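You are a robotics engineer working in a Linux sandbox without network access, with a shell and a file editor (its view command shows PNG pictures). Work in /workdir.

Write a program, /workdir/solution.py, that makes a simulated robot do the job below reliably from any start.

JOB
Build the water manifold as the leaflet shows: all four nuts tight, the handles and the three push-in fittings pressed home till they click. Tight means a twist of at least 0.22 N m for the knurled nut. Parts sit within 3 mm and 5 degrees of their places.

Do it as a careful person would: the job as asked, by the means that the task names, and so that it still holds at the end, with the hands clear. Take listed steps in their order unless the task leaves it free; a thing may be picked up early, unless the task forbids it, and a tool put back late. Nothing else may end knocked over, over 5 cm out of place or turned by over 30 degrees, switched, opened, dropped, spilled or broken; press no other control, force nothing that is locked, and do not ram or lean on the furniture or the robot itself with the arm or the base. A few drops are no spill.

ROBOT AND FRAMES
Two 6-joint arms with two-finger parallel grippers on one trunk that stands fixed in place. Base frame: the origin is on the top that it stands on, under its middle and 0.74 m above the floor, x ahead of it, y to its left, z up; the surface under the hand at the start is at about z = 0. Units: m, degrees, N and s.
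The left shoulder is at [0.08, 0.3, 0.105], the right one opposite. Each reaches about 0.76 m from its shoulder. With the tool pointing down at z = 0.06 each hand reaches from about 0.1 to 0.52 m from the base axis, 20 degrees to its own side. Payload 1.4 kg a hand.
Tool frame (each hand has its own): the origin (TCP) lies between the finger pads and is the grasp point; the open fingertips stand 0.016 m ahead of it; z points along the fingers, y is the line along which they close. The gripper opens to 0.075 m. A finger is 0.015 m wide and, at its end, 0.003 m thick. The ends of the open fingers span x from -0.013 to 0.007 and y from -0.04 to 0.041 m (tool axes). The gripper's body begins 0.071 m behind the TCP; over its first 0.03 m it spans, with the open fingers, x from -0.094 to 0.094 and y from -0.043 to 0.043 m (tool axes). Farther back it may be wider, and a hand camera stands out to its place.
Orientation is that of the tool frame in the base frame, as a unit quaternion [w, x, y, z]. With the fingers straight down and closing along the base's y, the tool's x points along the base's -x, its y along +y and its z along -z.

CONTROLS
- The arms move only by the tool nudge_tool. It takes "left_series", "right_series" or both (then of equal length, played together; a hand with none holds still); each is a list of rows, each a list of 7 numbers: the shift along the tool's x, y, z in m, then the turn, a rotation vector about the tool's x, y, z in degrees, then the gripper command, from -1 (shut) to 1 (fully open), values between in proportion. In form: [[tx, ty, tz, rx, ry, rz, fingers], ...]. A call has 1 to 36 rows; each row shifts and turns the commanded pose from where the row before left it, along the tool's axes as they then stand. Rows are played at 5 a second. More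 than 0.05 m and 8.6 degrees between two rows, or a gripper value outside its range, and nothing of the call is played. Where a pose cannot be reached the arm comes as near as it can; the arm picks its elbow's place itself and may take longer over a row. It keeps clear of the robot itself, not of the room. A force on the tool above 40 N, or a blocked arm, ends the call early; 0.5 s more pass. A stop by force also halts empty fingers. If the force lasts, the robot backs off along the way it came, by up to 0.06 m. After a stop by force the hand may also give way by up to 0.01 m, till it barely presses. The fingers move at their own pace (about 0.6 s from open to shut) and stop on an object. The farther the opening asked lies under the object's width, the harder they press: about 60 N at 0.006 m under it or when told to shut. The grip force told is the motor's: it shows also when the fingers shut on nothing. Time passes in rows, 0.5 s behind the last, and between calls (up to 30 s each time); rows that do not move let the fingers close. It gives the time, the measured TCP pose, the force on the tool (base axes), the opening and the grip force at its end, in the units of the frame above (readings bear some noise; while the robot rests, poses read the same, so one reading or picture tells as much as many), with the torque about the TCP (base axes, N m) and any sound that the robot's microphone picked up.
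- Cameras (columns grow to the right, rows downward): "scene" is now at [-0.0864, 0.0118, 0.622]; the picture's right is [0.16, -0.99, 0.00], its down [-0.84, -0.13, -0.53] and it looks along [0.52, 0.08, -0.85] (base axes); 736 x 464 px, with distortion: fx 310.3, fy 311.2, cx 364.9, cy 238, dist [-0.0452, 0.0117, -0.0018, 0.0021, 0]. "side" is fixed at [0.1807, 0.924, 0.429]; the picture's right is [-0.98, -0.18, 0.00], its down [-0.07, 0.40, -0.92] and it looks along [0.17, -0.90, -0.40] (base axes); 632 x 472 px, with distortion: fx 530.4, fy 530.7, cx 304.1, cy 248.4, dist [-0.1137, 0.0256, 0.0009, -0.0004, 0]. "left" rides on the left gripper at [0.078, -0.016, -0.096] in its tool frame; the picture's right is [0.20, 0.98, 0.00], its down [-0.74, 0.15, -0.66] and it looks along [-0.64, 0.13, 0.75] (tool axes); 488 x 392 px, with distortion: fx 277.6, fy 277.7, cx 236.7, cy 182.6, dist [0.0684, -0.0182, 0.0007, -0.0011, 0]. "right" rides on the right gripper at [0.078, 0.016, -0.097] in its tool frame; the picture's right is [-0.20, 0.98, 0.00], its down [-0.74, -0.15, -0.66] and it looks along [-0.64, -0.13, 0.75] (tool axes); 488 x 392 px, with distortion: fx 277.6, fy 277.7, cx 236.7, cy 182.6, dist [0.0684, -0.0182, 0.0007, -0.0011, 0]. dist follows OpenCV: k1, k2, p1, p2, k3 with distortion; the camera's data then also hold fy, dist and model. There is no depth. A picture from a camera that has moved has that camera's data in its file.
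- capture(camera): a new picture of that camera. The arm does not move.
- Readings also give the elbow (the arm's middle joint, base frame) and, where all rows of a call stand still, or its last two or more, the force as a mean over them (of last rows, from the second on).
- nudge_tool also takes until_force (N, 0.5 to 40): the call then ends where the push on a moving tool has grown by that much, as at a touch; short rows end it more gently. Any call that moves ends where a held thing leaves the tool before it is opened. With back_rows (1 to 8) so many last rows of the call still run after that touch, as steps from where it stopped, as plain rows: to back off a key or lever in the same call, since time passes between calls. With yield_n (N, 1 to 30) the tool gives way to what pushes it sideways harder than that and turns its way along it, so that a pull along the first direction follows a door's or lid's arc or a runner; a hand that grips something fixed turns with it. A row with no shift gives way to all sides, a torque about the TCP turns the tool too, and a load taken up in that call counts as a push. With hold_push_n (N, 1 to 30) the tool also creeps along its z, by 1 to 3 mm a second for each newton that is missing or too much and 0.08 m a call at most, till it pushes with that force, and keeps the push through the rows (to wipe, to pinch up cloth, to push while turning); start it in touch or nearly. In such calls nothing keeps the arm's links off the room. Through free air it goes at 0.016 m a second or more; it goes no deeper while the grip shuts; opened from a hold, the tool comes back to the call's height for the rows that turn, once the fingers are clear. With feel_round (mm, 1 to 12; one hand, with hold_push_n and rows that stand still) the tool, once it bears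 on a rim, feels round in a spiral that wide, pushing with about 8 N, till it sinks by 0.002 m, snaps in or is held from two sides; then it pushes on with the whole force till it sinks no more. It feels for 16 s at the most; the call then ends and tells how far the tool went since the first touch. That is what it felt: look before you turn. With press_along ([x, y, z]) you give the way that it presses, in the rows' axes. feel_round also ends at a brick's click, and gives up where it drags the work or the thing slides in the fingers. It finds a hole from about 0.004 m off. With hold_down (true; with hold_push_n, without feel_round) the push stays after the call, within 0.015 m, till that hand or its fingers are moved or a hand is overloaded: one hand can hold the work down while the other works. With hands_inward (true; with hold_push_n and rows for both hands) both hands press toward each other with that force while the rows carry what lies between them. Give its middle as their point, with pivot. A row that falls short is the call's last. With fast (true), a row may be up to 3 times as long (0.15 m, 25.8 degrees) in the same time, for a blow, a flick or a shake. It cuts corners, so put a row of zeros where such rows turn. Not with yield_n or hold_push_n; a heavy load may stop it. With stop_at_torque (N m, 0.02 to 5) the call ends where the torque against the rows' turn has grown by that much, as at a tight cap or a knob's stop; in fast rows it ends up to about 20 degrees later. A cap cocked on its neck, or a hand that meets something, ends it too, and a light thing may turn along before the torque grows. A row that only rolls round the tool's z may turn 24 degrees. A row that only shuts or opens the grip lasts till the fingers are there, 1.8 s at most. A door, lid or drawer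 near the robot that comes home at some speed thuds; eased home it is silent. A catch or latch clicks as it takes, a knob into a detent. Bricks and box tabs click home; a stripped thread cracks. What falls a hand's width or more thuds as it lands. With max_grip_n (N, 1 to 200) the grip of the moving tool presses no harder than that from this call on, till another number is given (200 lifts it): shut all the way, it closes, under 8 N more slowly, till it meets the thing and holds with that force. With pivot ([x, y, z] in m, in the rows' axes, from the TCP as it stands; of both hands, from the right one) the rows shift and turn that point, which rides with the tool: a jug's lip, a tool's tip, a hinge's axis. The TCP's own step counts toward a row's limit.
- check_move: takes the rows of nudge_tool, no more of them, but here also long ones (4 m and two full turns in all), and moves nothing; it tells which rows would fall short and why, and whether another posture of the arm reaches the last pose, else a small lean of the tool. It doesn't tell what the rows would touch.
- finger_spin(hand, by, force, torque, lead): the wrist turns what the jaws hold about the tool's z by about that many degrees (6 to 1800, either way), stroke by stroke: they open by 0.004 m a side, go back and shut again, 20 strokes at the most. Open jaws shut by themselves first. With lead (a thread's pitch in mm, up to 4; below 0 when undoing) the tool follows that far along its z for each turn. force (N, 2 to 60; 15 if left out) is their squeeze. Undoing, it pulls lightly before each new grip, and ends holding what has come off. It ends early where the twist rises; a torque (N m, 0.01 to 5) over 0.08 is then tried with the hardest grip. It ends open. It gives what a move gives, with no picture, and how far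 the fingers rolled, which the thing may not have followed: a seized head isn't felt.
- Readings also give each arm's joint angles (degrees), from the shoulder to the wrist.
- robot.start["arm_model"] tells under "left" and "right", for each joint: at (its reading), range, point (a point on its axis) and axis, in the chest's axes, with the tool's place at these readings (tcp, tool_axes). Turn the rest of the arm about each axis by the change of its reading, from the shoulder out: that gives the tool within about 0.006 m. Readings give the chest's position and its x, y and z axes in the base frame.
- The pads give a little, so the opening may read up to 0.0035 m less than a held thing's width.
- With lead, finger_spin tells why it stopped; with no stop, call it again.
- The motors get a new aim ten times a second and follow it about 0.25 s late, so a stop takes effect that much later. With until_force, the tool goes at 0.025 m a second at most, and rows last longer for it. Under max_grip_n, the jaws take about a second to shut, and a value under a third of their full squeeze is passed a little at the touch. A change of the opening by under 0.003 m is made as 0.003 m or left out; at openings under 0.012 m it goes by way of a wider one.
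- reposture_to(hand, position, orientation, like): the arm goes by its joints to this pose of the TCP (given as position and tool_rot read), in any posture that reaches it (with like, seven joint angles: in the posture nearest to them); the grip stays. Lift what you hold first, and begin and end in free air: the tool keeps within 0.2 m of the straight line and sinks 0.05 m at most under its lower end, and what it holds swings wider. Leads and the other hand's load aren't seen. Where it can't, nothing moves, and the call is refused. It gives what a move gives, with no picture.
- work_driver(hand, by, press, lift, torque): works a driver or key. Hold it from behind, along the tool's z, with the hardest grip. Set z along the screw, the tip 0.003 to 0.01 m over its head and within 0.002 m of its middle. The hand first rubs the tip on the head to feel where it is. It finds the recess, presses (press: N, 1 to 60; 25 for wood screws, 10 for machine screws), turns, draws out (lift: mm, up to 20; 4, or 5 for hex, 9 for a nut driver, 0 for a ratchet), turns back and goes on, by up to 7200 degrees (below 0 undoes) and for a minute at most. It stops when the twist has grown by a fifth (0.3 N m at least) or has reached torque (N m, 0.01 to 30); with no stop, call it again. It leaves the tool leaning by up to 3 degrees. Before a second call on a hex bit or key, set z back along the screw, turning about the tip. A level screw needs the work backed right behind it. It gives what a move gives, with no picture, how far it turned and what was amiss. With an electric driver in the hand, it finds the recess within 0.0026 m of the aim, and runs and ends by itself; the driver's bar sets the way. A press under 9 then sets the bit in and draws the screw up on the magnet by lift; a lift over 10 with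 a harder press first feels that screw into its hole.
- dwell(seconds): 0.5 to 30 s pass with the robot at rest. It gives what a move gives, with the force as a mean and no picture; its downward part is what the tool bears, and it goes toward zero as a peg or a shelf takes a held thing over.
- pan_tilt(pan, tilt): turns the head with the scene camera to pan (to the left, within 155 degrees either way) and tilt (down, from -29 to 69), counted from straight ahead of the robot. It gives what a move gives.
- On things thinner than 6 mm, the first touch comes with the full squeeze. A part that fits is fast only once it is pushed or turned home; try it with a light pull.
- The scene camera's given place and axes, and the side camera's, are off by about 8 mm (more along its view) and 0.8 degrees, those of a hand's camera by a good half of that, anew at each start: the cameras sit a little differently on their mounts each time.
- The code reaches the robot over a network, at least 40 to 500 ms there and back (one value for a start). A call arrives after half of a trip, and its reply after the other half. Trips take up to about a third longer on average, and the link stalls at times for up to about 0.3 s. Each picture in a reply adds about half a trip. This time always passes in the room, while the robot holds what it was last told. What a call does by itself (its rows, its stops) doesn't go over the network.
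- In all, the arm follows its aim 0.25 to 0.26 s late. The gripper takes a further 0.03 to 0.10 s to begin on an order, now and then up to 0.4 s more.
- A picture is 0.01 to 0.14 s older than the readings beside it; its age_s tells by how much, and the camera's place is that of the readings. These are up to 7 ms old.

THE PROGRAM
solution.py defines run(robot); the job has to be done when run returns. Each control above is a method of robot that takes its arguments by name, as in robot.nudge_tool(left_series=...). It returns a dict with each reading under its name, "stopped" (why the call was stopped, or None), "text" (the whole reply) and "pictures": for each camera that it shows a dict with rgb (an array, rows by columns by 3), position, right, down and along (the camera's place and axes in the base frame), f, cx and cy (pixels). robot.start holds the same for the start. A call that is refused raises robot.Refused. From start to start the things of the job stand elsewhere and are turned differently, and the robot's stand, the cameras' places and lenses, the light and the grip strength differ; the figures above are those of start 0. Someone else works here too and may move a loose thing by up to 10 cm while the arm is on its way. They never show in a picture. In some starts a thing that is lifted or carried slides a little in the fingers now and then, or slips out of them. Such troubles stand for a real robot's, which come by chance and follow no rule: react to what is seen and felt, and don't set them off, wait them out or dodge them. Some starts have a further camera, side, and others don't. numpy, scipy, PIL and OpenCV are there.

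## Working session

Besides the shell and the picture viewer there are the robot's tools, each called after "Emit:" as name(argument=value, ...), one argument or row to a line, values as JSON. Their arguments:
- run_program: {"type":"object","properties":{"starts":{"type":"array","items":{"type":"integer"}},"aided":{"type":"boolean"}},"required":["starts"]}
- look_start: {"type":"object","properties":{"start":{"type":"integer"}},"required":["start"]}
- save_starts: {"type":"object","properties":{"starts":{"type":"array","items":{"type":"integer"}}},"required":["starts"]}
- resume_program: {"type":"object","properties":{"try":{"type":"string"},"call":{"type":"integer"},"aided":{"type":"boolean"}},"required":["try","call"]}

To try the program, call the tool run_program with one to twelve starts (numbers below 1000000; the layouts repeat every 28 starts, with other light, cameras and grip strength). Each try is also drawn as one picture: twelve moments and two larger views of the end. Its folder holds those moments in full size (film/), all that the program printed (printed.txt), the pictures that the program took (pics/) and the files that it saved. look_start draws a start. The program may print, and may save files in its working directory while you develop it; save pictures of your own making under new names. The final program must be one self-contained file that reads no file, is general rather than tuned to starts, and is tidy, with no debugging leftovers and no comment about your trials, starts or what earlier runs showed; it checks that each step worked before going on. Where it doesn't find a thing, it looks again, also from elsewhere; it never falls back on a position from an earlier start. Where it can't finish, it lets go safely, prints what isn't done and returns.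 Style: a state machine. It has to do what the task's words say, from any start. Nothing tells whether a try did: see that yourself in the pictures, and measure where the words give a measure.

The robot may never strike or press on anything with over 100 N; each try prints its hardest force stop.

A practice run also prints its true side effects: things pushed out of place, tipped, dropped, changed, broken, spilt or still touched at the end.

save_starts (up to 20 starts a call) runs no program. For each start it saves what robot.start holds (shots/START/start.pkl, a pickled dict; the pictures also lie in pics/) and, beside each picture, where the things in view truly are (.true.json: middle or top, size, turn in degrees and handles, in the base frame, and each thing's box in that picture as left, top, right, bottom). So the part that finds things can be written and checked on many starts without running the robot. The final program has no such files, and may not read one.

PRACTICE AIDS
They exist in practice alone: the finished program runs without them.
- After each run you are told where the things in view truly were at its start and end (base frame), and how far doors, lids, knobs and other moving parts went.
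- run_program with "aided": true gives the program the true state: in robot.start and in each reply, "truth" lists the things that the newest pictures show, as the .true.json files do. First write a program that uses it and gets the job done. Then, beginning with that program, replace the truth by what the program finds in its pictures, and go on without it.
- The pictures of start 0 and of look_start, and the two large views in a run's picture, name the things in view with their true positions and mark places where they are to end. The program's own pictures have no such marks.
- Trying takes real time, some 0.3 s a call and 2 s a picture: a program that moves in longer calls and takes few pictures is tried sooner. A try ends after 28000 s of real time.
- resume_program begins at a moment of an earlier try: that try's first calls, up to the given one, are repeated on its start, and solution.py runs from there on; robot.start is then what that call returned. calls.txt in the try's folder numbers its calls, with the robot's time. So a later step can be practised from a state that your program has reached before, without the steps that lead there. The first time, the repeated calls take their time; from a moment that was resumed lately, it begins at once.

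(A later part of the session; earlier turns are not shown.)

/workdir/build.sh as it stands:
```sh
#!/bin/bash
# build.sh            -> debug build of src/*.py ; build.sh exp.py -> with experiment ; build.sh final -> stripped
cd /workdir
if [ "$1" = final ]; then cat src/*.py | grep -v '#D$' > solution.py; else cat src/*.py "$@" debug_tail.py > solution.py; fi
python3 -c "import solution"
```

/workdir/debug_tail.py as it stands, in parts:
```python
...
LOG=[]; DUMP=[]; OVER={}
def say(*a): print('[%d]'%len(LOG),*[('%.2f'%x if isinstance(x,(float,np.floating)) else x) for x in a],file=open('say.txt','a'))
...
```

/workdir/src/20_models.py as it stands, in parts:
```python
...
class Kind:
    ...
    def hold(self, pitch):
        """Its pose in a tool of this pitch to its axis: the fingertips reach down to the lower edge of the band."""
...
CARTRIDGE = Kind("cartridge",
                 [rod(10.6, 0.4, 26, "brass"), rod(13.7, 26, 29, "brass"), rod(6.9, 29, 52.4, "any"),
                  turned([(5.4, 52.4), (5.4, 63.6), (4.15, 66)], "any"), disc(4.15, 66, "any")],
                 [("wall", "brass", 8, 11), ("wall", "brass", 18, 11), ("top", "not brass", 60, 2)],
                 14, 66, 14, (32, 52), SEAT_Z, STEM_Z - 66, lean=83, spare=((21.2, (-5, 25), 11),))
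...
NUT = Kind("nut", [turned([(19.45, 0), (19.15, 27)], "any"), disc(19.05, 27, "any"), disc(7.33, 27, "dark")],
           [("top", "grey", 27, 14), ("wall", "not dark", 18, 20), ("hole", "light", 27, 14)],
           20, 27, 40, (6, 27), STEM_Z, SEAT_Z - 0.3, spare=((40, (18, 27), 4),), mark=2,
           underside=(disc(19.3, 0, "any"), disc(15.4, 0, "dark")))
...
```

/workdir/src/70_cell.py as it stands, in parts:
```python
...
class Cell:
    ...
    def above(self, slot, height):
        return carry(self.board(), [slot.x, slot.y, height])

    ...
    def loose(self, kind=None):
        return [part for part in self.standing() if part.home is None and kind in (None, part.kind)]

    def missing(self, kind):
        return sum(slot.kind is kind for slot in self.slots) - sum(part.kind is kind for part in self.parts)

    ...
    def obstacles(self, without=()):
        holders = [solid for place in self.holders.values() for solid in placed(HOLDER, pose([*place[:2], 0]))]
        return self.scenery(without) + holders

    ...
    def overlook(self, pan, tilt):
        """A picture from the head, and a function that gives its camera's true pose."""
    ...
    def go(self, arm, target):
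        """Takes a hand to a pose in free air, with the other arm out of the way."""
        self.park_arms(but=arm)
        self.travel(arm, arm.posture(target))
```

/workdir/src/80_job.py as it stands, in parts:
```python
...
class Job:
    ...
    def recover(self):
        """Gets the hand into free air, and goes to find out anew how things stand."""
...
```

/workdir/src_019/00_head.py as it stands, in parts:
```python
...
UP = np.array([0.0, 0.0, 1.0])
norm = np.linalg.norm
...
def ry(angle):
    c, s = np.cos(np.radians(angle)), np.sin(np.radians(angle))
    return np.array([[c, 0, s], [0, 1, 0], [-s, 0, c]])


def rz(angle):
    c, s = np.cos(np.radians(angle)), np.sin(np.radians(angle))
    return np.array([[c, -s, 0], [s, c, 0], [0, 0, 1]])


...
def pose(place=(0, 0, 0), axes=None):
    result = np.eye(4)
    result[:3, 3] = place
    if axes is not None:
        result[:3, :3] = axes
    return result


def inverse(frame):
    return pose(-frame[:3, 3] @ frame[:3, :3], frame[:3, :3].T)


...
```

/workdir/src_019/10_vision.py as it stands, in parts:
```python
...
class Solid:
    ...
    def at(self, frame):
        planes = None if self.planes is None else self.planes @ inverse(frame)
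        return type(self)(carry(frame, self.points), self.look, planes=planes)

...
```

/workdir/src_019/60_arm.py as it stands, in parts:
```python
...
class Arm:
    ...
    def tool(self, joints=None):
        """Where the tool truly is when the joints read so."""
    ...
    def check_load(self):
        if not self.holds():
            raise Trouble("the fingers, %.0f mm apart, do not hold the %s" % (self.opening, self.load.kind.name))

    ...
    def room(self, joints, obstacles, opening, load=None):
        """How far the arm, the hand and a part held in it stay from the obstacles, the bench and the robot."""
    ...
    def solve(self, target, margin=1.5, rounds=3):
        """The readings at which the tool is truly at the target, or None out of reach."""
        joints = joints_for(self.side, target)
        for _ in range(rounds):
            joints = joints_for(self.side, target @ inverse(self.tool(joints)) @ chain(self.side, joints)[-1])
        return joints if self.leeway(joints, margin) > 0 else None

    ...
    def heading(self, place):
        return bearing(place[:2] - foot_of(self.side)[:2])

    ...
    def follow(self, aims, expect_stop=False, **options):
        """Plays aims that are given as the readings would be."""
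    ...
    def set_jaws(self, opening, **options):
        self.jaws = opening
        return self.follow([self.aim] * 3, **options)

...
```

```bash
cd /workdir && cat > e6.py <<'EOF'

class Drops(Job):
    PATIENCE = 4
    def __init__(self, robot):
        super().__init__(robot)
        self.rng = np.random.default_rng(int(1e6 * abs(robot.start['pictures']['scene']['position'][0])))
        self.todo = [NUT, NUT, CARTRIDGE, NUT, CARTRIDGE, NUT]
        self.testing = None
    def truths(self, word):
        self.cell.overlook(0, 58)
        for t in LOG[-1][2].get('truth') or []:
            if self.testing.name in t['name'] and (t.get('tilt', 0) > 5 or word == 'DROPPED' and norm(1000 * np.array(t['centre'][:2]) - self.at[:2]) < 70):
                say(word, t['name'], t.get('centre'), t['yaw'], t['tilt'])
    def choose(self):
        cell = self.cell
        if self.testing and not self.arm.load and cell.missing(self.testing) <= 0 and not any(p.fallen for p in cell.loose(self.testing)):
            say('RECOVERED', self.testing.name); self.truths('STILL'); self.testing = None
            for slot in cell.slots: slot.troubles = 0
        if not self.testing and max(arm.reply['t'] for arm in cell.arms) > 1500: self.todo = []
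        kind = self.testing or (self.todo[0] if self.todo else None)
        for slot in cell.slots: slot.done = slot.kind is not kind
        return super().choose()
    def give_up(self):
        say('GIVING UP ON', self.slot)
        if self.arm.load or not self.testing: return super().give_up()
        self.recover(); self.truths('STILL')
        cell, kind = self.cell, self.testing
        self.todo = [k for k in self.todo if k is not kind]; self.testing = None
        for slot in cell.slots: slot.troubles = 0
        return self.choose
    def report(self): pass
    def carry(self):
        cell, arm, rng = self.cell, self.arm, self.rng
        if not self.testing:
            self.testing = self.todo.pop(0)
            a = arm.tool()[:3, 3]; b = cell.above(self.slot, 0)
            for _ in range(300):
                p = (a + rng.uniform(0.05, 0.5) * (b - a)) * [1, 1, 0] + UP * rng.uniform(50, 110)
                tilt = rng.uniform(50, 100) if self.testing is NUT else 25
                t = pose(p, rz(arm.heading(p) + rng.uniform(-90, 90)) @ ry(rng.choice([-1, 1]) * tilt)) @ inverse(arm.hold())
                q = arm.solve(t, 3)
                if q is not None and arm.room(q, cell.obstacles(), 60, arm.load) > 20: break
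            self.at = p
            cell.go(arm, t); arm.set_jaws(arm.opening + 20)
            arm.follow([arm.aim] * 8); arm.set_jaws(0); self.truths('DROPPED')
            arm.check_load()
        return super().carry()

def run(robot):
    global print
    print = lambda *a, **k: __import__('builtins').print(*a, **k) if 'file' in k else None
    Drops(robot).run()
EOF
cat debug_tail.py | cut -c1-220; ./build.sh e6.py
```

```text
# ---- debug harness
import pickle as _pk, time as _tm, traceback as _tb
np.set_printoptions(suppress=True, linewidth=220, precision=1)
LOG=[]; DUMP=[]; OVER={}
def say(*a): print('[%d]'%len(LOG),*[('%.2f'%x if isinstance(x,(float,np.floating)) else x) for x in a],file=open('say.txt','a'))
def debug_sight(cell,name):
    pic,solids,view,fit,m=cell.belief.trace
    say('  see',name,'ok' if fit.accepted else 'NO','%.2f n%d vis%.2f m%.0f'%(fit.share,fit.count,fit.outline.visible,m),fit.values)
    o=fit.outline
    DUMP.append(dict(call=len(LOG),name=name,view=view,share=fit.share,ok=fit.accepted,px=pic.project(carry(view,o.points)).astype(np.float32),sup=o.support(o.travel(view)).astype(np.float16)))
class Logged:
    def __init__(s,r): s.r=r; s.start=r.start; s.Refused=r.Refused
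    def __getattr__(s,n):
        def f(**k):
            o=getattr(s.r,n)(**k); c=dict(o); c['pictures']={a:{x:y for x,y in p.items() if x!='rgb'} for a,p in (o.get('pictures') or {}).items()}
            LOG.append((n,k,c))
            ex=[l for l in o['text'].split('\n') if not l.startswith(('left_','right_','chest','t:','head pan','taken','truth')) and 'joints allow a turn' not in l and l.strip()]
            if ex and n!='capture': say('  >>',n,' | '.join(ex)[:400])
            return o
        return f
_run=run
def run(robot):
    t=_tm.process_time()
    try: _run(Logged(robot))
    except Exception: say(_tb.format_exc()); print(_tb.format_exc()[-400:])
    finally:
        say('cpu',_tm.process_time()-t)
        _pk.dump(dict(log=LOG,dump=DUMP,start={k:v for k,v in robot.start.items() if k!='pictures'}),open('log.pkl','wb'))
def st(arm,tag):
    r=arm.reply; low=(arm.tool()@arm.hold()) if arm.load else arm.tool()
    say(' ',tag,'low',low[:3,3],'tilt',np.degrees(low[:2,2]),'lag',difference(arm.reading(),arm.aim),'F',r[arm.name+'_ft_force'],'T',r[arm.name+'_torque'],'open',arm.opening,r[arm.name+'_grip_force'])
def tru(c,arm=None,at=None,only=''):
    if at is None: at=arm.tool()[:3,3]
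    for t in LOG[-1][2].get('truth') or []:
        p=1e3*np.array(t.get('centre',t.get('top')))
        if norm(p[:2]-at[:2])<30 and only in t['name']: say('     truth',t['name'],p,'yaw',t.get('yaw'),'tilt',t.get('tilt'),t.get('foot_top_z'))
```

Emit:
run_program(
  starts=[0,2,3,7,9,12,17,23,25,27],
  aided=true,
)

```text
start 0: the simulator could not run this start; take another

start 2: the program ran to its end; ended at 1003 s after 330 calls; force stops 0; side effects: none; picture: runs/020_start2/film.png
truly, at the start (base frame, m): valve cartridge middle [0.239, 0.017, 0.033], turned -41.0 degrees; packing ring middle [0.135, -0.098, 0.005], turned -78.0 degrees; valve cartridge middle [0.57, -0.176, 0.033], turned -74.0 degrees; packing ring middle [0.093, -0.027, 0.005], turned -39.0 degrees; valve cartridge middle [0.267, 0.131, 0.033], turned -69.0 degrees; packing ring middle [0.172, -0.053, 0.005], turned -49.0 degrees; valve cartridge middle [0.528, -0.341, 0.033], turned -59.0 degrees; packing ring middle [0.202, 0.055, 0.005], turned -41.0 degrees; knurled nut middle [0.129, 0.063, 0.014], turned -27.0 degrees; valve handle middle [0.033, 0.111, 0.011], turned -47.0 degrees; knurled nut middle [0.49, -0.386, 0.014], turned -65.0 degrees; valve handle middle [-0.05, 0.14, 0.011], turned -23.0 degrees; knurled nut middle [0.141, 0.197, 0.014], turned -61.0 degrees; valve handle middle [0.616, -0.232, 0.011], turned -15.0 degrees; knurled nut middle [0.569, -0.411, 0.014], turned -27.0 degrees; valve handle middle [0.579, -0.291, 0.011], turned -45.0 degrees
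truly, at the end (base frame, m): valve cartridge middle [0.239, 0.017, 0.033], turned -41.0 degrees; packing ring middle [0.131, -0.097, 0.005], turned -82.0 degrees; valve cartridge middle [0.57, -0.176, 0.033], turned -74.0 degrees; packing ring middle [0.093, -0.027, 0.005], turned -39.0 degrees; valve cartridge middle [0.14, 0.032, 0.033], turned -37.0 degrees; packing ring middle [0.172, -0.053, 0.005], turned -49.0 degrees; valve cartridge middle [0.542, -0.352, 0.015], turned -169.0 degrees; packing ring middle [0.202, 0.055, 0.005], turned -41.0 degrees; knurled nut middle [0.248, -0.33, 0.014], turned -71.0 degrees; valve handle middle [0.033, 0.111, 0.011], turned -47.0 degrees; knurled nut middle [0.431, -0.119, 0.024], turned -77.0 degrees; valve handle middle [-0.05, 0.14, 0.011], turned -23.0 degrees; knurled nut middle [0.141, 0.197, 0.014], turned -61.0 degrees; valve handle middle [0.616, -0.232, 0.011], turned -15.0 degrees; knurled nut middle [0.406, -0.244, 0.032], turned -21.0 degrees; hammer arrester middle [0.509, -0.12, 0.062], turned -38.0 degrees

start 3: the program ran to its end; ended at 922 s after 322 calls; force stops 0; side effects: none; picture: runs/020_start3/film.png
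truly, at the start (base frame, m): valve cartridge middle [0.474, 0.088, 0.033], turned -57.0 degrees; packing ring middle [0.164, 0.005, 0.005], turned -117.0 degrees; valve cartridge middle [0.484, -0.239, 0.033], turned -69.0 degrees; packing ring middle [0.27, 0.116, 0.005], turned -88.0 degrees; valve cartridge middle [0.422, 0.149, 0.033], turned -118.0 degrees; packing ring middle [0.215, 0.089, 0.005], turned -69.0 degrees; valve cartridge middle [0.292, -0.333, 0.033], turned -68.0 degrees; packing ring middle [0.296, 0.189, 0.005], turned -113.0 degrees; knurled nut middle [0.521, 0.208, 0.014], turned -126.0 degrees; valve handle middle [0.306, 0.284, 0.011], turned -82.0 degrees; knurled nut middle [0.222, -0.317, 0.014], turned -100.0 degrees; valve handle middle [0.255, 0.407, 0.011], turned -69.0 degrees; knurled nut middle [0.468, 0.313, 0.014], turned -95.0 degrees; valve handle middle [0.381, -0.376, 0.011], turned -101.0 degrees; knurled nut middle [0.309, -0.394, 0.014], turned -110.0 degrees; valve handle middle [0.463, -0.316, 0.011], turned -59.0 degrees
truly, at the end (base frame, m): valve cartridge middle [0.359, 0.136, 0.033], turned 86.0 degrees; packing ring middle [0.164, 0.005, 0.005], turned -117.0 degrees; valve cartridge middle [0.484, -0.239, 0.033], turned -69.0 degrees; packing ring middle [0.27, 0.116, 0.005], turned -88.0 degrees; valve cartridge middle [0.422, 0.149, 0.033], turned -118.0 degrees; packing ring middle [0.215, 0.089, 0.005], turned -69.0 degrees; valve cartridge middle [0.214, -0.286, 0.015], turned -83.0 degrees; packing ring middle [0.296, 0.189, 0.005], turned -113.0 degrees; knurled nut middle [0.521, 0.208, 0.014], turned -126.0 degrees; valve handle middle [0.306, 0.284, 0.011], turned -82.0 degrees; knurled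 nut middle [0.221, -0.319, 0.014], turned -100.0 degrees; valve handle middle [0.255, 0.407, 0.011], turned -69.0 degrees; knurled nut middle [0.468, 0.313, 0.014], turned -95.0 degrees; valve handle middle [0.381, -0.376, 0.011], turned -101.0 degrees; knurled nut middle [0.209, -0.394, 0.014], turned 8.0 degrees; valve handle middle [0.463, -0.316, 0.011], turned -59.0 degrees

start 7: the program ran to its end; ended at 1528 s after 783 calls; force stops 0; side effects: none; picture: runs/020_start7/film.png
truly, at the start (base frame, m): valve cartridge middle [0.407, 0.019, 0.033], turned -61.0 degrees; packing ring middle [0.117, 0.022, 0.005], turned -110.0 degrees; valve cartridge middle [0.337, -0.325, 0.033], turned -127.0 degrees; packing ring middle [0.079, 0.082, 0.005], turned -112.0 degrees; valve cartridge middle [0.342, 0.148, 0.033], turned -105.0 degrees; packing ring middle [0.381, 0.092, 0.005], turned -83.0 degrees; valve cartridge middle [0.275, -0.317, 0.033], turned -109.0 degrees; packing ring middle [0.304, 0.205, 0.005], turned -107.0 degrees; knurled nut middle [0.241, 0.27, 0.014], turned -59.0 degrees; valve handle middle [0.139, 0.25, 0.011], turned -77.0 degrees; knurled nut middle [0.187, -0.345, 0.014], turned -69.0 degrees; knurled nut middle [0.335, 0.327, 0.014], turned -55.0 degrees; valve handle middle [0.469, -0.308, 0.011], turned -83.0 degrees; knurled nut middle [0.286, -0.445, 0.014], turned -80.0 degrees; valve handle middle [0.431, -0.406, 0.011], turned -74.0 degrees; hammer arrester middle [0.404, -0.211, 0.062], turned -85.0 degrees
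truly, at the end (base frame, m): valve cartridge middle [0.407, 0.019, 0.033], turned -61.0 degrees; packing ring middle [0.117, 0.022, 0.005], turned -110.0 degrees; valve cartridge middle [0.337, -0.325, 0.033], turned -127.0 degrees; packing ring middle [0.079, 0.082, 0.005], turned -112.0 degrees; valve cartridge middle [0.342, 0.148, 0.033], turned -105.0 degrees; packing ring middle [0.381, 0.092, 0.005], turned -83.0 degrees; valve cartridge middle [0.275, -0.317, 0.033], turned -109.0 degrees; packing ring middle [0.304, 0.205, 0.005], turned -107.0 degrees; knurled nut middle [0.241, 0.27, 0.014], turned -59.0 degrees; valve handle middle [0.139, 0.25, 0.011], turned -77.0 degrees; knurled nut middle [0.187, -0.345, 0.014], turned -69.0 degrees; valve handle middle [0.142, 0.401, 0.011], turned -125.0 degrees; knurled nut middle [0.335, 0.327, 0.014], turned -55.0 degrees; valve handle middle [0.469, -0.308, 0.011], turned -83.0 degrees; knurled nut middle [0.305, -0.14, 0.085], turned -1.0 degrees; valve handle middle [0.431, -0.406, 0.011], turned -74.0 degrees

start 9: the simulator could not run this start; take another

start 12: the program ran to its end; ended at 1136 s after 326 calls; force stops 0; side effects: mf nut1 on the floor; picture: runs/020_start12/film.png
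truly, at the start (base frame, m): valve cartridge middle [0.371, 0.031, 0.033], turned -66.0 degrees; packing ring middle [0.183, -0.246, 0.005], turned -13.0 degrees; valve cartridge middle [0.572, -0.296, 0.033], turned -57.0 degrees; packing ring middle [0.057, -0.083, 0.005], turned -57.0 degrees; valve cartridge middle [0.261, 0.02, 0.033], turned -65.0 degrees; packing ring middle [0.22, -0.046, 0.005], turned -77.0 degrees; valve cartridge middle [0.638, -0.369, 0.033], turned -66.0 degrees; packing ring middle [0.156, -0.065, 0.005], turned -15.0 degrees; knurled nut middle [0.159, 0.106, 0.014], turned -23.0 degrees; valve handle middle [0.099, 0.053, 0.011], turned -21.0 degrees; knurled nut middle [0.503, -0.381, 0.014], turned -28.0 degrees; valve handle middle [0.009, 0.15, 0.011], turned -31.0 degrees; knurled nut middle [0.116, 0.17, 0.014], turned -48.0 degrees; valve handle middle [0.659, -0.229, 0.011], turned -80.0 degrees; knurled nut middle [0.593, -0.421, 0.014], turned -78.0 degrees; valve handle middle [0.705, -0.322, 0.011], turned -59.0 degrees
truly, at the end (base frame, m): valve cartridge middle [0.371, 0.031, 0.033], turned -66.0 degrees; packing ring middle [0.183, -0.246, 0.005], turned -13.0 degrees; valve cartridge middle [0.572, -0.296, 0.033], turned -57.0 degrees; packing ring middle [0.057, -0.083, 0.005], turned -57.0 degrees; valve cartridge middle [0.171, -0.003, 0.033], turned 38.0 degrees; packing ring middle [0.22, -0.046, 0.005], turned -77.0 degrees; valve cartridge middle [0.638, -0.369, 0.033], turned -66.0 degrees; packing ring middle [0.156, -0.065, 0.005], turned -15.0 degrees; knurled nut middle [0.159, 0.106, 0.014], turned -23.0 degrees; valve handle middle [0.098, 0.055, 0.011], turned -22.0 degrees; knurled nut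 middle [-0.348, 1.098, -0.72], turned 103.0 degrees; valve handle middle [0.009, 0.15, 0.011], turned -31.0 degrees; knurled nut middle [0.116, 0.17, 0.014], turned -48.0 degrees; valve handle middle [0.659, -0.229, 0.011], turned -80.0 degrees; knurled nut middle [0.593, -0.421, 0.014], turned -78.0 degrees; valve handle middle [0.705, -0.322, 0.011], turned -59.0 degrees

start 17: the program did not end by itself; ended at 29999 s after 17457 calls; force stops 0; side effects: mf nut0 is still touched; picture: runs/020_start17/film.png
truly, at the start (base frame, m): valve cartridge middle [0.439, 0.041, 0.033], turned -80.0 degrees; packing ring middle [0.14, 0.05, 0.005], turned -101.0 degrees; valve cartridge middle [0.409, -0.328, 0.033], turned -73.0 degrees; packing ring middle [0.253, 0.169, 0.005], turned -70.0 degrees; valve cartridge middle [0.4, 0.212, 0.033], turned -73.0 degrees; packing ring middle [0.387, 0.152, 0.005], turned -90.0 degrees; valve cartridge middle [0.325, -0.431, 0.033], turned -88.0 degrees; packing ring middle [0.237, 0.106, 0.005], turned -122.0 degrees; knurled nut middle [0.453, 0.241, 0.014], turned -92.0 degrees; valve handle middle [0.34, 0.289, 0.011], turned -55.0 degrees; knurled nut middle [0.237, -0.35, 0.014], turned -127.0 degrees; valve handle middle [0.182, 0.338, 0.011], turned -111.0 degrees; knurled nut middle [0.411, 0.334, 0.014], turned -108.0 degrees; valve handle middle [0.492, -0.27, 0.011], turned -78.0 degrees; knurled nut middle [0.329, -0.368, 0.014], turned -125.0 degrees; valve handle middle [0.59, -0.315, 0.011], turned -62.0 degrees
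truly, at the end (base frame, m): valve cartridge middle [0.439, 0.041, 0.033], turned -80.0 degrees; packing ring middle [0.14, 0.05, 0.005], turned -101.0 degrees; valve cartridge middle [0.409, -0.328, 0.033], turned -73.0 degrees; packing ring middle [0.253, 0.169, 0.005], turned -70.0 degrees; valve cartridge middle [0.4, 0.212, 0.033], turned -73.0 degrees; packing ring middle [0.387, 0.152, 0.005], turned -90.0 degrees; valve cartridge middle [0.325, -0.431, 0.033], turned -88.0 degrees; packing ring middle [0.237, 0.106, 0.005], turned -122.0 degrees; knurled nut middle [0.265, -0.06, 0.085], turned -160.0 degrees; valve handle middle [0.24, 0.355, 0.011], turned -38.0 degrees; knurled nut middle [0.059, -1.129, 0.02], turned -98.0 degrees; valve handle middle [0.182, 0.338, 0.011], turned -111.0 degrees; knurled nut middle [0.4, 0.26, 0.014], turned -130.0 degrees; valve handle middle [0.492, -0.27, 0.011], turned -78.0 degrees; knurled nut middle [0.329, -0.368, 0.014], turned -125.0 degrees; valve handle middle [0.59, -0.315, 0.011], turned -62.0 degrees

start 23: the simulator could not run this start; take another

start 25: the program ran to its end; ended at 909 s after 339 calls; force stops 0; side effects: none; picture: runs/020_start25/film.png
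truly, at the start (base frame, m): valve cartridge middle [0.378, 0.114, 0.033], turned -70.0 degrees; packing ring middle [0.214, 0.107, 0.005], turned -104.0 degrees; valve cartridge middle [0.317, -0.391, 0.033], turned -63.0 degrees; packing ring middle [0.19, 0.229, 0.005], turned -85.0 degrees; valve cartridge middle [0.385, 0.181, 0.033], turned -116.0 degrees; packing ring middle [0.297, 0.14, 0.005], turned -75.0 degrees; valve cartridge middle [0.383, -0.398, 0.033], turned -67.0 degrees; packing ring middle [0.304, 0.24, 0.005], turned -81.0 degrees; knurled nut middle [0.38, 0.29, 0.014], turned -101.0 degrees; valve handle middle [0.33, 0.352, 0.011], turned -89.0 degrees; knurled nut middle [0.344, -0.331, 0.014], turned -101.0 degrees; valve handle middle [0.228, 0.433, 0.011], turned -66.0 degrees; knurled nut middle [0.402, 0.374, 0.014], turned -116.0 degrees; valve handle middle [0.489, -0.323, 0.011], turned -62.0 degrees; knurled nut middle [0.256, -0.319, 0.014], turned -93.0 degrees; valve handle middle [0.522, -0.415, 0.011], turned -117.0 degrees
truly, at the end (base frame, m): valve cartridge middle [0.318, 0.11, 0.015], turned -33.0 degrees; packing ring middle [0.214, 0.107, 0.005], turned -104.0 degrees; valve cartridge middle [0.317, -0.391, 0.033], turned -63.0 degrees; packing ring middle [0.19, 0.229, 0.005], turned -85.0 degrees; valve cartridge middle [0.385, 0.181, 0.033], turned -116.0 degrees; packing ring middle [0.284, 0.138, 0.005], turned -65.0 degrees; valve cartridge middle [0.436, -0.398, 0.033], turned 131.0 degrees; packing ring middle [0.304, 0.24, 0.005], turned -81.0 degrees; knurled nut middle [0.066, 0.108, 0.014], turned -31.0 degrees; valve handle middle [0.33, 0.352, 0.011], turned -89.0 degrees; knurled nut middle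 [0.336, -0.337, 0.014], turned -109.0 degrees; valve handle middle [0.228, 0.433, 0.011], turned -66.0 degrees; knurled nut middle [0.46, 0.179, 0.014], turned 125.0 degrees; valve handle middle [0.489, -0.323, 0.011], turned -62.0 degrees; knurled nut middle [0.256, -0.319, 0.014], turned -93.0 degrees; valve handle middle [0.522, -0.415, 0.011], turned -117.0 degrees

start 27: the simulator could not run this start; take another
```

```bash
cd /workdir; ls; ls runs 2>/dev/null | tail -20; cat e6.py
```

```text
aimlog.py
arm0.py
arm1.py
arm2.py
armfit.py
ba.py
ba0.py
ba1.py
body.py
bore0.py
build.sh
close0.pkl
close0.py
col0.py
col1.py
cov0.py
cov1.py
cov2.py
debug_tail.py
det0.py
dev.py
dry.py
dyn0.py
e1.py
e2.py
e3.py
e4.py
e5.py
e6.py
e_common.py
ed.py
fake.py
final_017.py
fing0.py
fingers.npy
flip0.py
geo0.py
geo1.pkl
geo1.py
geo2.pkl
geo2.py
geo3.py
geo4.py
head0.py
inn.py
kin.py
lf0.py
lg.py
mont.py
mounts.pkl
nutlog.py
nuts.py
pics
rep.py
runs
say.txt
shares.py
shots
snap.py
snaps
sol_014.py
sol_015.py
solution.py
src
src_011
src_013
src_014
src_015
src_017
src_018
src_019
stand.pkl
start0
stiff.py
stray0.py
t.py
t2.py
tr.py
ut.py
v
vw.py
x0.py
019_start1024
019_start1025
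019_start1026
019_start1027
019_start1028
019_start1029
019_start1031
019_start1032
019_start1035
019_start1043
020_start0
020_start12
020_start17
020_start2
020_start23
020_start25
020_start27
020_start3
020_start7
020_start9

class Drops(Job):
    PATIENCE = 4
    def __init__(self, robot):
        super().__init__(robot)
        self.rng = np.random.default_rng(int(1e6 * abs(robot.start['pictures']['scene']['position'][0])))
        self.todo = [NUT, NUT, CARTRIDGE, NUT, CARTRIDGE, NUT]
        self.testing = None
    def truths(self, word):
        self.cell.overlook(0, 58)
        for t in LOG[-1][2].get('truth') or []:
            if self.testing.name in t['name'] and (t.get('tilt', 0) > 5 or word == 'DROPPED' and norm(1000 * np.array(t['centre'][:2]) - self.at[:2]) < 70):
                say(word, t['name'], t.get('centre'), t['yaw'], t['tilt'])
    def choose(self):
        cell = self.cell
        if self.testing and not self.arm.load and cell.missing(self.testing) <= 0 and not any(p.fallen for p in cell.loose(self.testing)):
            say('RECOVERED', self.testing.name); self.truths('STILL'); self.testing = None
            for slot in cell.slots: slot.troubles = 0
        if not self.testing and max(arm.reply['t'] for arm in cell.arms) > 1500: self.todo = []
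        kind = self.testing or (self.todo[0] if self.todo else None)
        for slot in cell.slots: slot.done = slot.kind is not kind
        return super().choose()
    def give_up(self):
        say('GIVING UP ON', self.slot)
        if self.arm.load or not self.testing: return super().give_up()
        self.recover(); self.truths('STILL')
        cell, kind = self.cell, self.testing
        self.todo = [k for k in self.todo if k is not kind]; self.testing = None
        for slot in cell.slots: slot.troubles = 0
        return self.choose
    def report(self): pass
    def carry(self):
        cell, arm, rng = self.cell, self.arm, self.rng
        if not self.testing:
            self.testing = self.todo.pop(0)
            a = arm.tool()[:3, 3]; b = cell.above(self.slot, 0)
            for _ in range(300):
                p = (a + rng.uniform(0.05, 0.5) * (b - a)) * [1, 1, 0] + UP * rng.uniform(50, 110)
                tilt = rng.uniform(50, 100) if self.testing is NUT else 25
                t = pose(p, rz(arm.heading(p) + rng.uniform(-90, 90)) @ ry(rng.choice([-1, 1]) * tilt)) @ inverse(arm.hold())
                q = arm.solve(t, 3)
                if q is not None and arm.room(q, cell.obstacles(), 60, arm.load) > 20: break
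            self.at = p
            cell.go(arm, t); arm.set_jaws(arm.opening + 20)
            arm.follow([arm.aim] * 8); arm.set_jaws(0); self.truths('DROPPED')
            arm.check_load()
        return super().carry()

def run(robot):
    global print
    print = lambda *a, **k: __import__('builtins').print(*a, **k) if 'file' in k else None
    Drops(robot).run()
```

```bash
cd /workdir; cat build.sh; for s in 2 3 7 12 17 25; do echo "== $s"; ls runs/020_start$s | head -20 | tr '\n' ' '; echo; wc -l runs/020_start$s/say.txt; grep -E "DROPPED|RECOVERED|STILL|GIVING UP|TROUBLE" runs/020_start$s/say.txt | head -30 | cut -c1-170; done
```

```text
#!/bin/bash
# build.sh            -> debug build of src/*.py ; build.sh exp.py -> with experiment ; build.sh final -> stripped
cd /workdir
if [ "$1" = final ]; then cat src/*.py | grep -v '#D$' > solution.py; else cat src/*.py "$@" debug_tail.py > solution.py; fi
python3 -c "import solution"
== 2
calls.txt film film.png log.pkl pics printed.txt say.txt solution.py 
528 runs/020_start2/say.txt
[41] DROPPED knurled nut [0.169, -0.099, 0.014] -52.00 180
[41] TROUBLE the fingers, 0 mm apart, do not hold the nut
[85] RECOVERED nut
[95] TROUBLE stopped in row 7 (right hand): the held thing left the tool; the commanded pose is now the measured one
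[117] DROPPED knurled nut [0.233, -0.31, 0.02] -147.00 90
[117] TROUBLE the fingers, 0 mm apart, do not hold the nut
[145] RECOVERED nut
[163] DROPPED valve cartridge [0.171, 0.17, 0.015] -60.00 83
[163] TROUBLE the fingers, 0 mm apart, do not hold the cartridge
[190] RECOVERED cartridge
[212] DROPPED knurled nut [0.465, -0.308, 0.042] 8.00 52
[212] TROUBLE the fingers, 0 mm apart, do not hold the nut
[269] TROUBLE no hand can get at what looks like a fallen nut
[292] TROUBLE something holds the right hand up
[320] TROUBLE something holds the right hand up
[320] GIVING UP ON nut (hot pipe, left)
== 3
calls.txt film film.png log.pkl pics printed.txt say.txt solution.py 
432 runs/020_start3/say.txt
[40] DROPPED knurled nut [0.268, -0.402, 0.02] 108.00 90
[40] TROUBLE the fingers, 0 mm apart, do not hold the nut
[59] TROUBLE the right arm fell short of its aim
[74] RECOVERED nut
[91] DROPPED knurled nut [0.222, -0.317, 0.014] -100.00 0
[91] DROPPED knurled nut [0.264, -0.385, 0.02] 169.00 90
[91] TROUBLE the fingers, 0 mm apart, do not hold the nut
[116] RECOVERED nut
[136] DROPPED valve cartridge [0.476, -0.002, 0.015] 71.00 83
[136] TROUBLE the fingers, 0 mm apart, do not hold the cartridge
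[178] RECOVERED cartridge
[198] DROPPED knurled nut [0.268, -0.392, 0.02] -3.00 90
[198] TROUBLE the fingers, 0 mm apart, do not hold the nut
[223] RECOVERED nut
[241] DROPPED valve cartridge [0.214, -0.286, 0.015] -83.00 83
[241] TROUBLE the fingers, 0 mm apart, do not hold the cartridge
[247] TROUBLE no hand can get at what looks like a fallen cartridge
[256] RECOVERED cartridge
[258] STILL valve cartridge [0.214, -0.286, 0.015] -83.00 83
[274] DROPPED knurled nut [0.238, -0.357, 0.014] 41.00 180
[274] TROUBLE the fingers, 0 mm apart, do not hold the nut
[318] RECOVERED nut
== 7
calls.txt film film.png log.pkl pics printed.txt say.txt solution.py 
980 runs/020_start7/say.txt
[34] TROUBLE a pose is out of reach
[109] RECOVERED nut
== 12
calls.txt film film.png log.pkl pics printed.txt say.txt solution.py 
350 runs/020_start12/say.txt
[42] DROPPED knurled nut [0.475, -0.394, 0.02] -28.00 90
[42] TROUBLE the fingers, 0 mm apart, do not hold the nut
[67] RECOVERED nut
[85] DROPPED knurled nut [-0.112, 0.05, -0.72] -77.00 90
[85] TROUBLE the fingers, 0 mm apart, do not hold the nut
[179] TROUBLE a nut is nowhere in sight
[179] GIVING UP ON nut (cold pipe, right)
[184] STILL knurled nut [-0.348, 1.098, -0.72] 103.00 90
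[202] DROPPED valve cartridge [0.189, 0.03, 0.015] -123.00 83
[202] TROUBLE the fingers, 0 mm apart, do not hold the cartridge
[226] TROUBLE stopped in row 7 (left hand): the held thing left the tool; the commanded pose is now the measured one
[249] RECOVERED cartridge
[269] DROPPED valve cartridge [0.072, -0.021, 0.015] -107.00 83
[269] TROUBLE the fingers, 0 mm apart, do not hold the cartridge
[322] RECOVERED cartridge
== 17
calls.txt film film.png pics printed.txt say.txt solution.py 
21155 runs/020_start17/say.txt
[44] DROPPED knurled nut [0.4, 0.26, 0.014] -130.00 0
[44] TROUBLE the fingers, 0 mm apart, do not hold the nut
[50] RECOVERED nut
[70] DROPPED knurled nut [0.06, -1.125, 0.02] -98.00 90
[70] TROUBLE the fingers, 0 mm apart, do not hold the nut
== 25
calls.txt film film.png log.pkl pics printed.txt say.txt solution.py 
384 runs/020_start25/say.txt
[44] DROPPED knurled nut [0.302, 0.172, 0.02] -92.00 90
[44] TROUBLE the fingers, 0 mm apart, do not hold the nut
[69] RECOVERED nut
[87] DROPPED knurled nut [0.426, 0.115, 0.014] 154.00 0
[87] TROUBLE the fingers, 0 mm apart, do not hold the nut
[99] RECOVERED nut
[119] DROPPED valve cartridge [0.326, 0.101, 0.015] -70.00 83
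[119] DROPPED valve cartridge [0.402, -0.283, 0.015] -57.00 83
[119] TROUBLE the fingers, 0 mm apart, do not hold the cartridge
[163] RECOVERED cartridge
[165] STILL valve cartridge [0.326, 0.101, 0.015] -70.00 83
[183] DROPPED knurled nut [0.498, 0.17, 0.02] -178.00 90
[183] TROUBLE the fingers, 0 mm apart, do not hold the nut
[226] RECOVERED nut
[246] DROPPED valve cartridge [0.318, 0.11, 0.015] -33.00 83
[246] DROPPED valve cartridge [0.396, -0.271, 0.023] 176.00 66
[246] TROUBLE the fingers, 0 mm apart, do not hold the cartridge
[290] RECOVERED cartridge
[292] STILL valve cartridge [0.318, 0.11, 0.015] -33.00 83
[310] DROPPED knurled nut [0.337, 0.29, 0.02] -92.00 90
[310] TROUBLE the fingers, 0 mm apart, do not hold the nut
[335] RECOVERED nut
```

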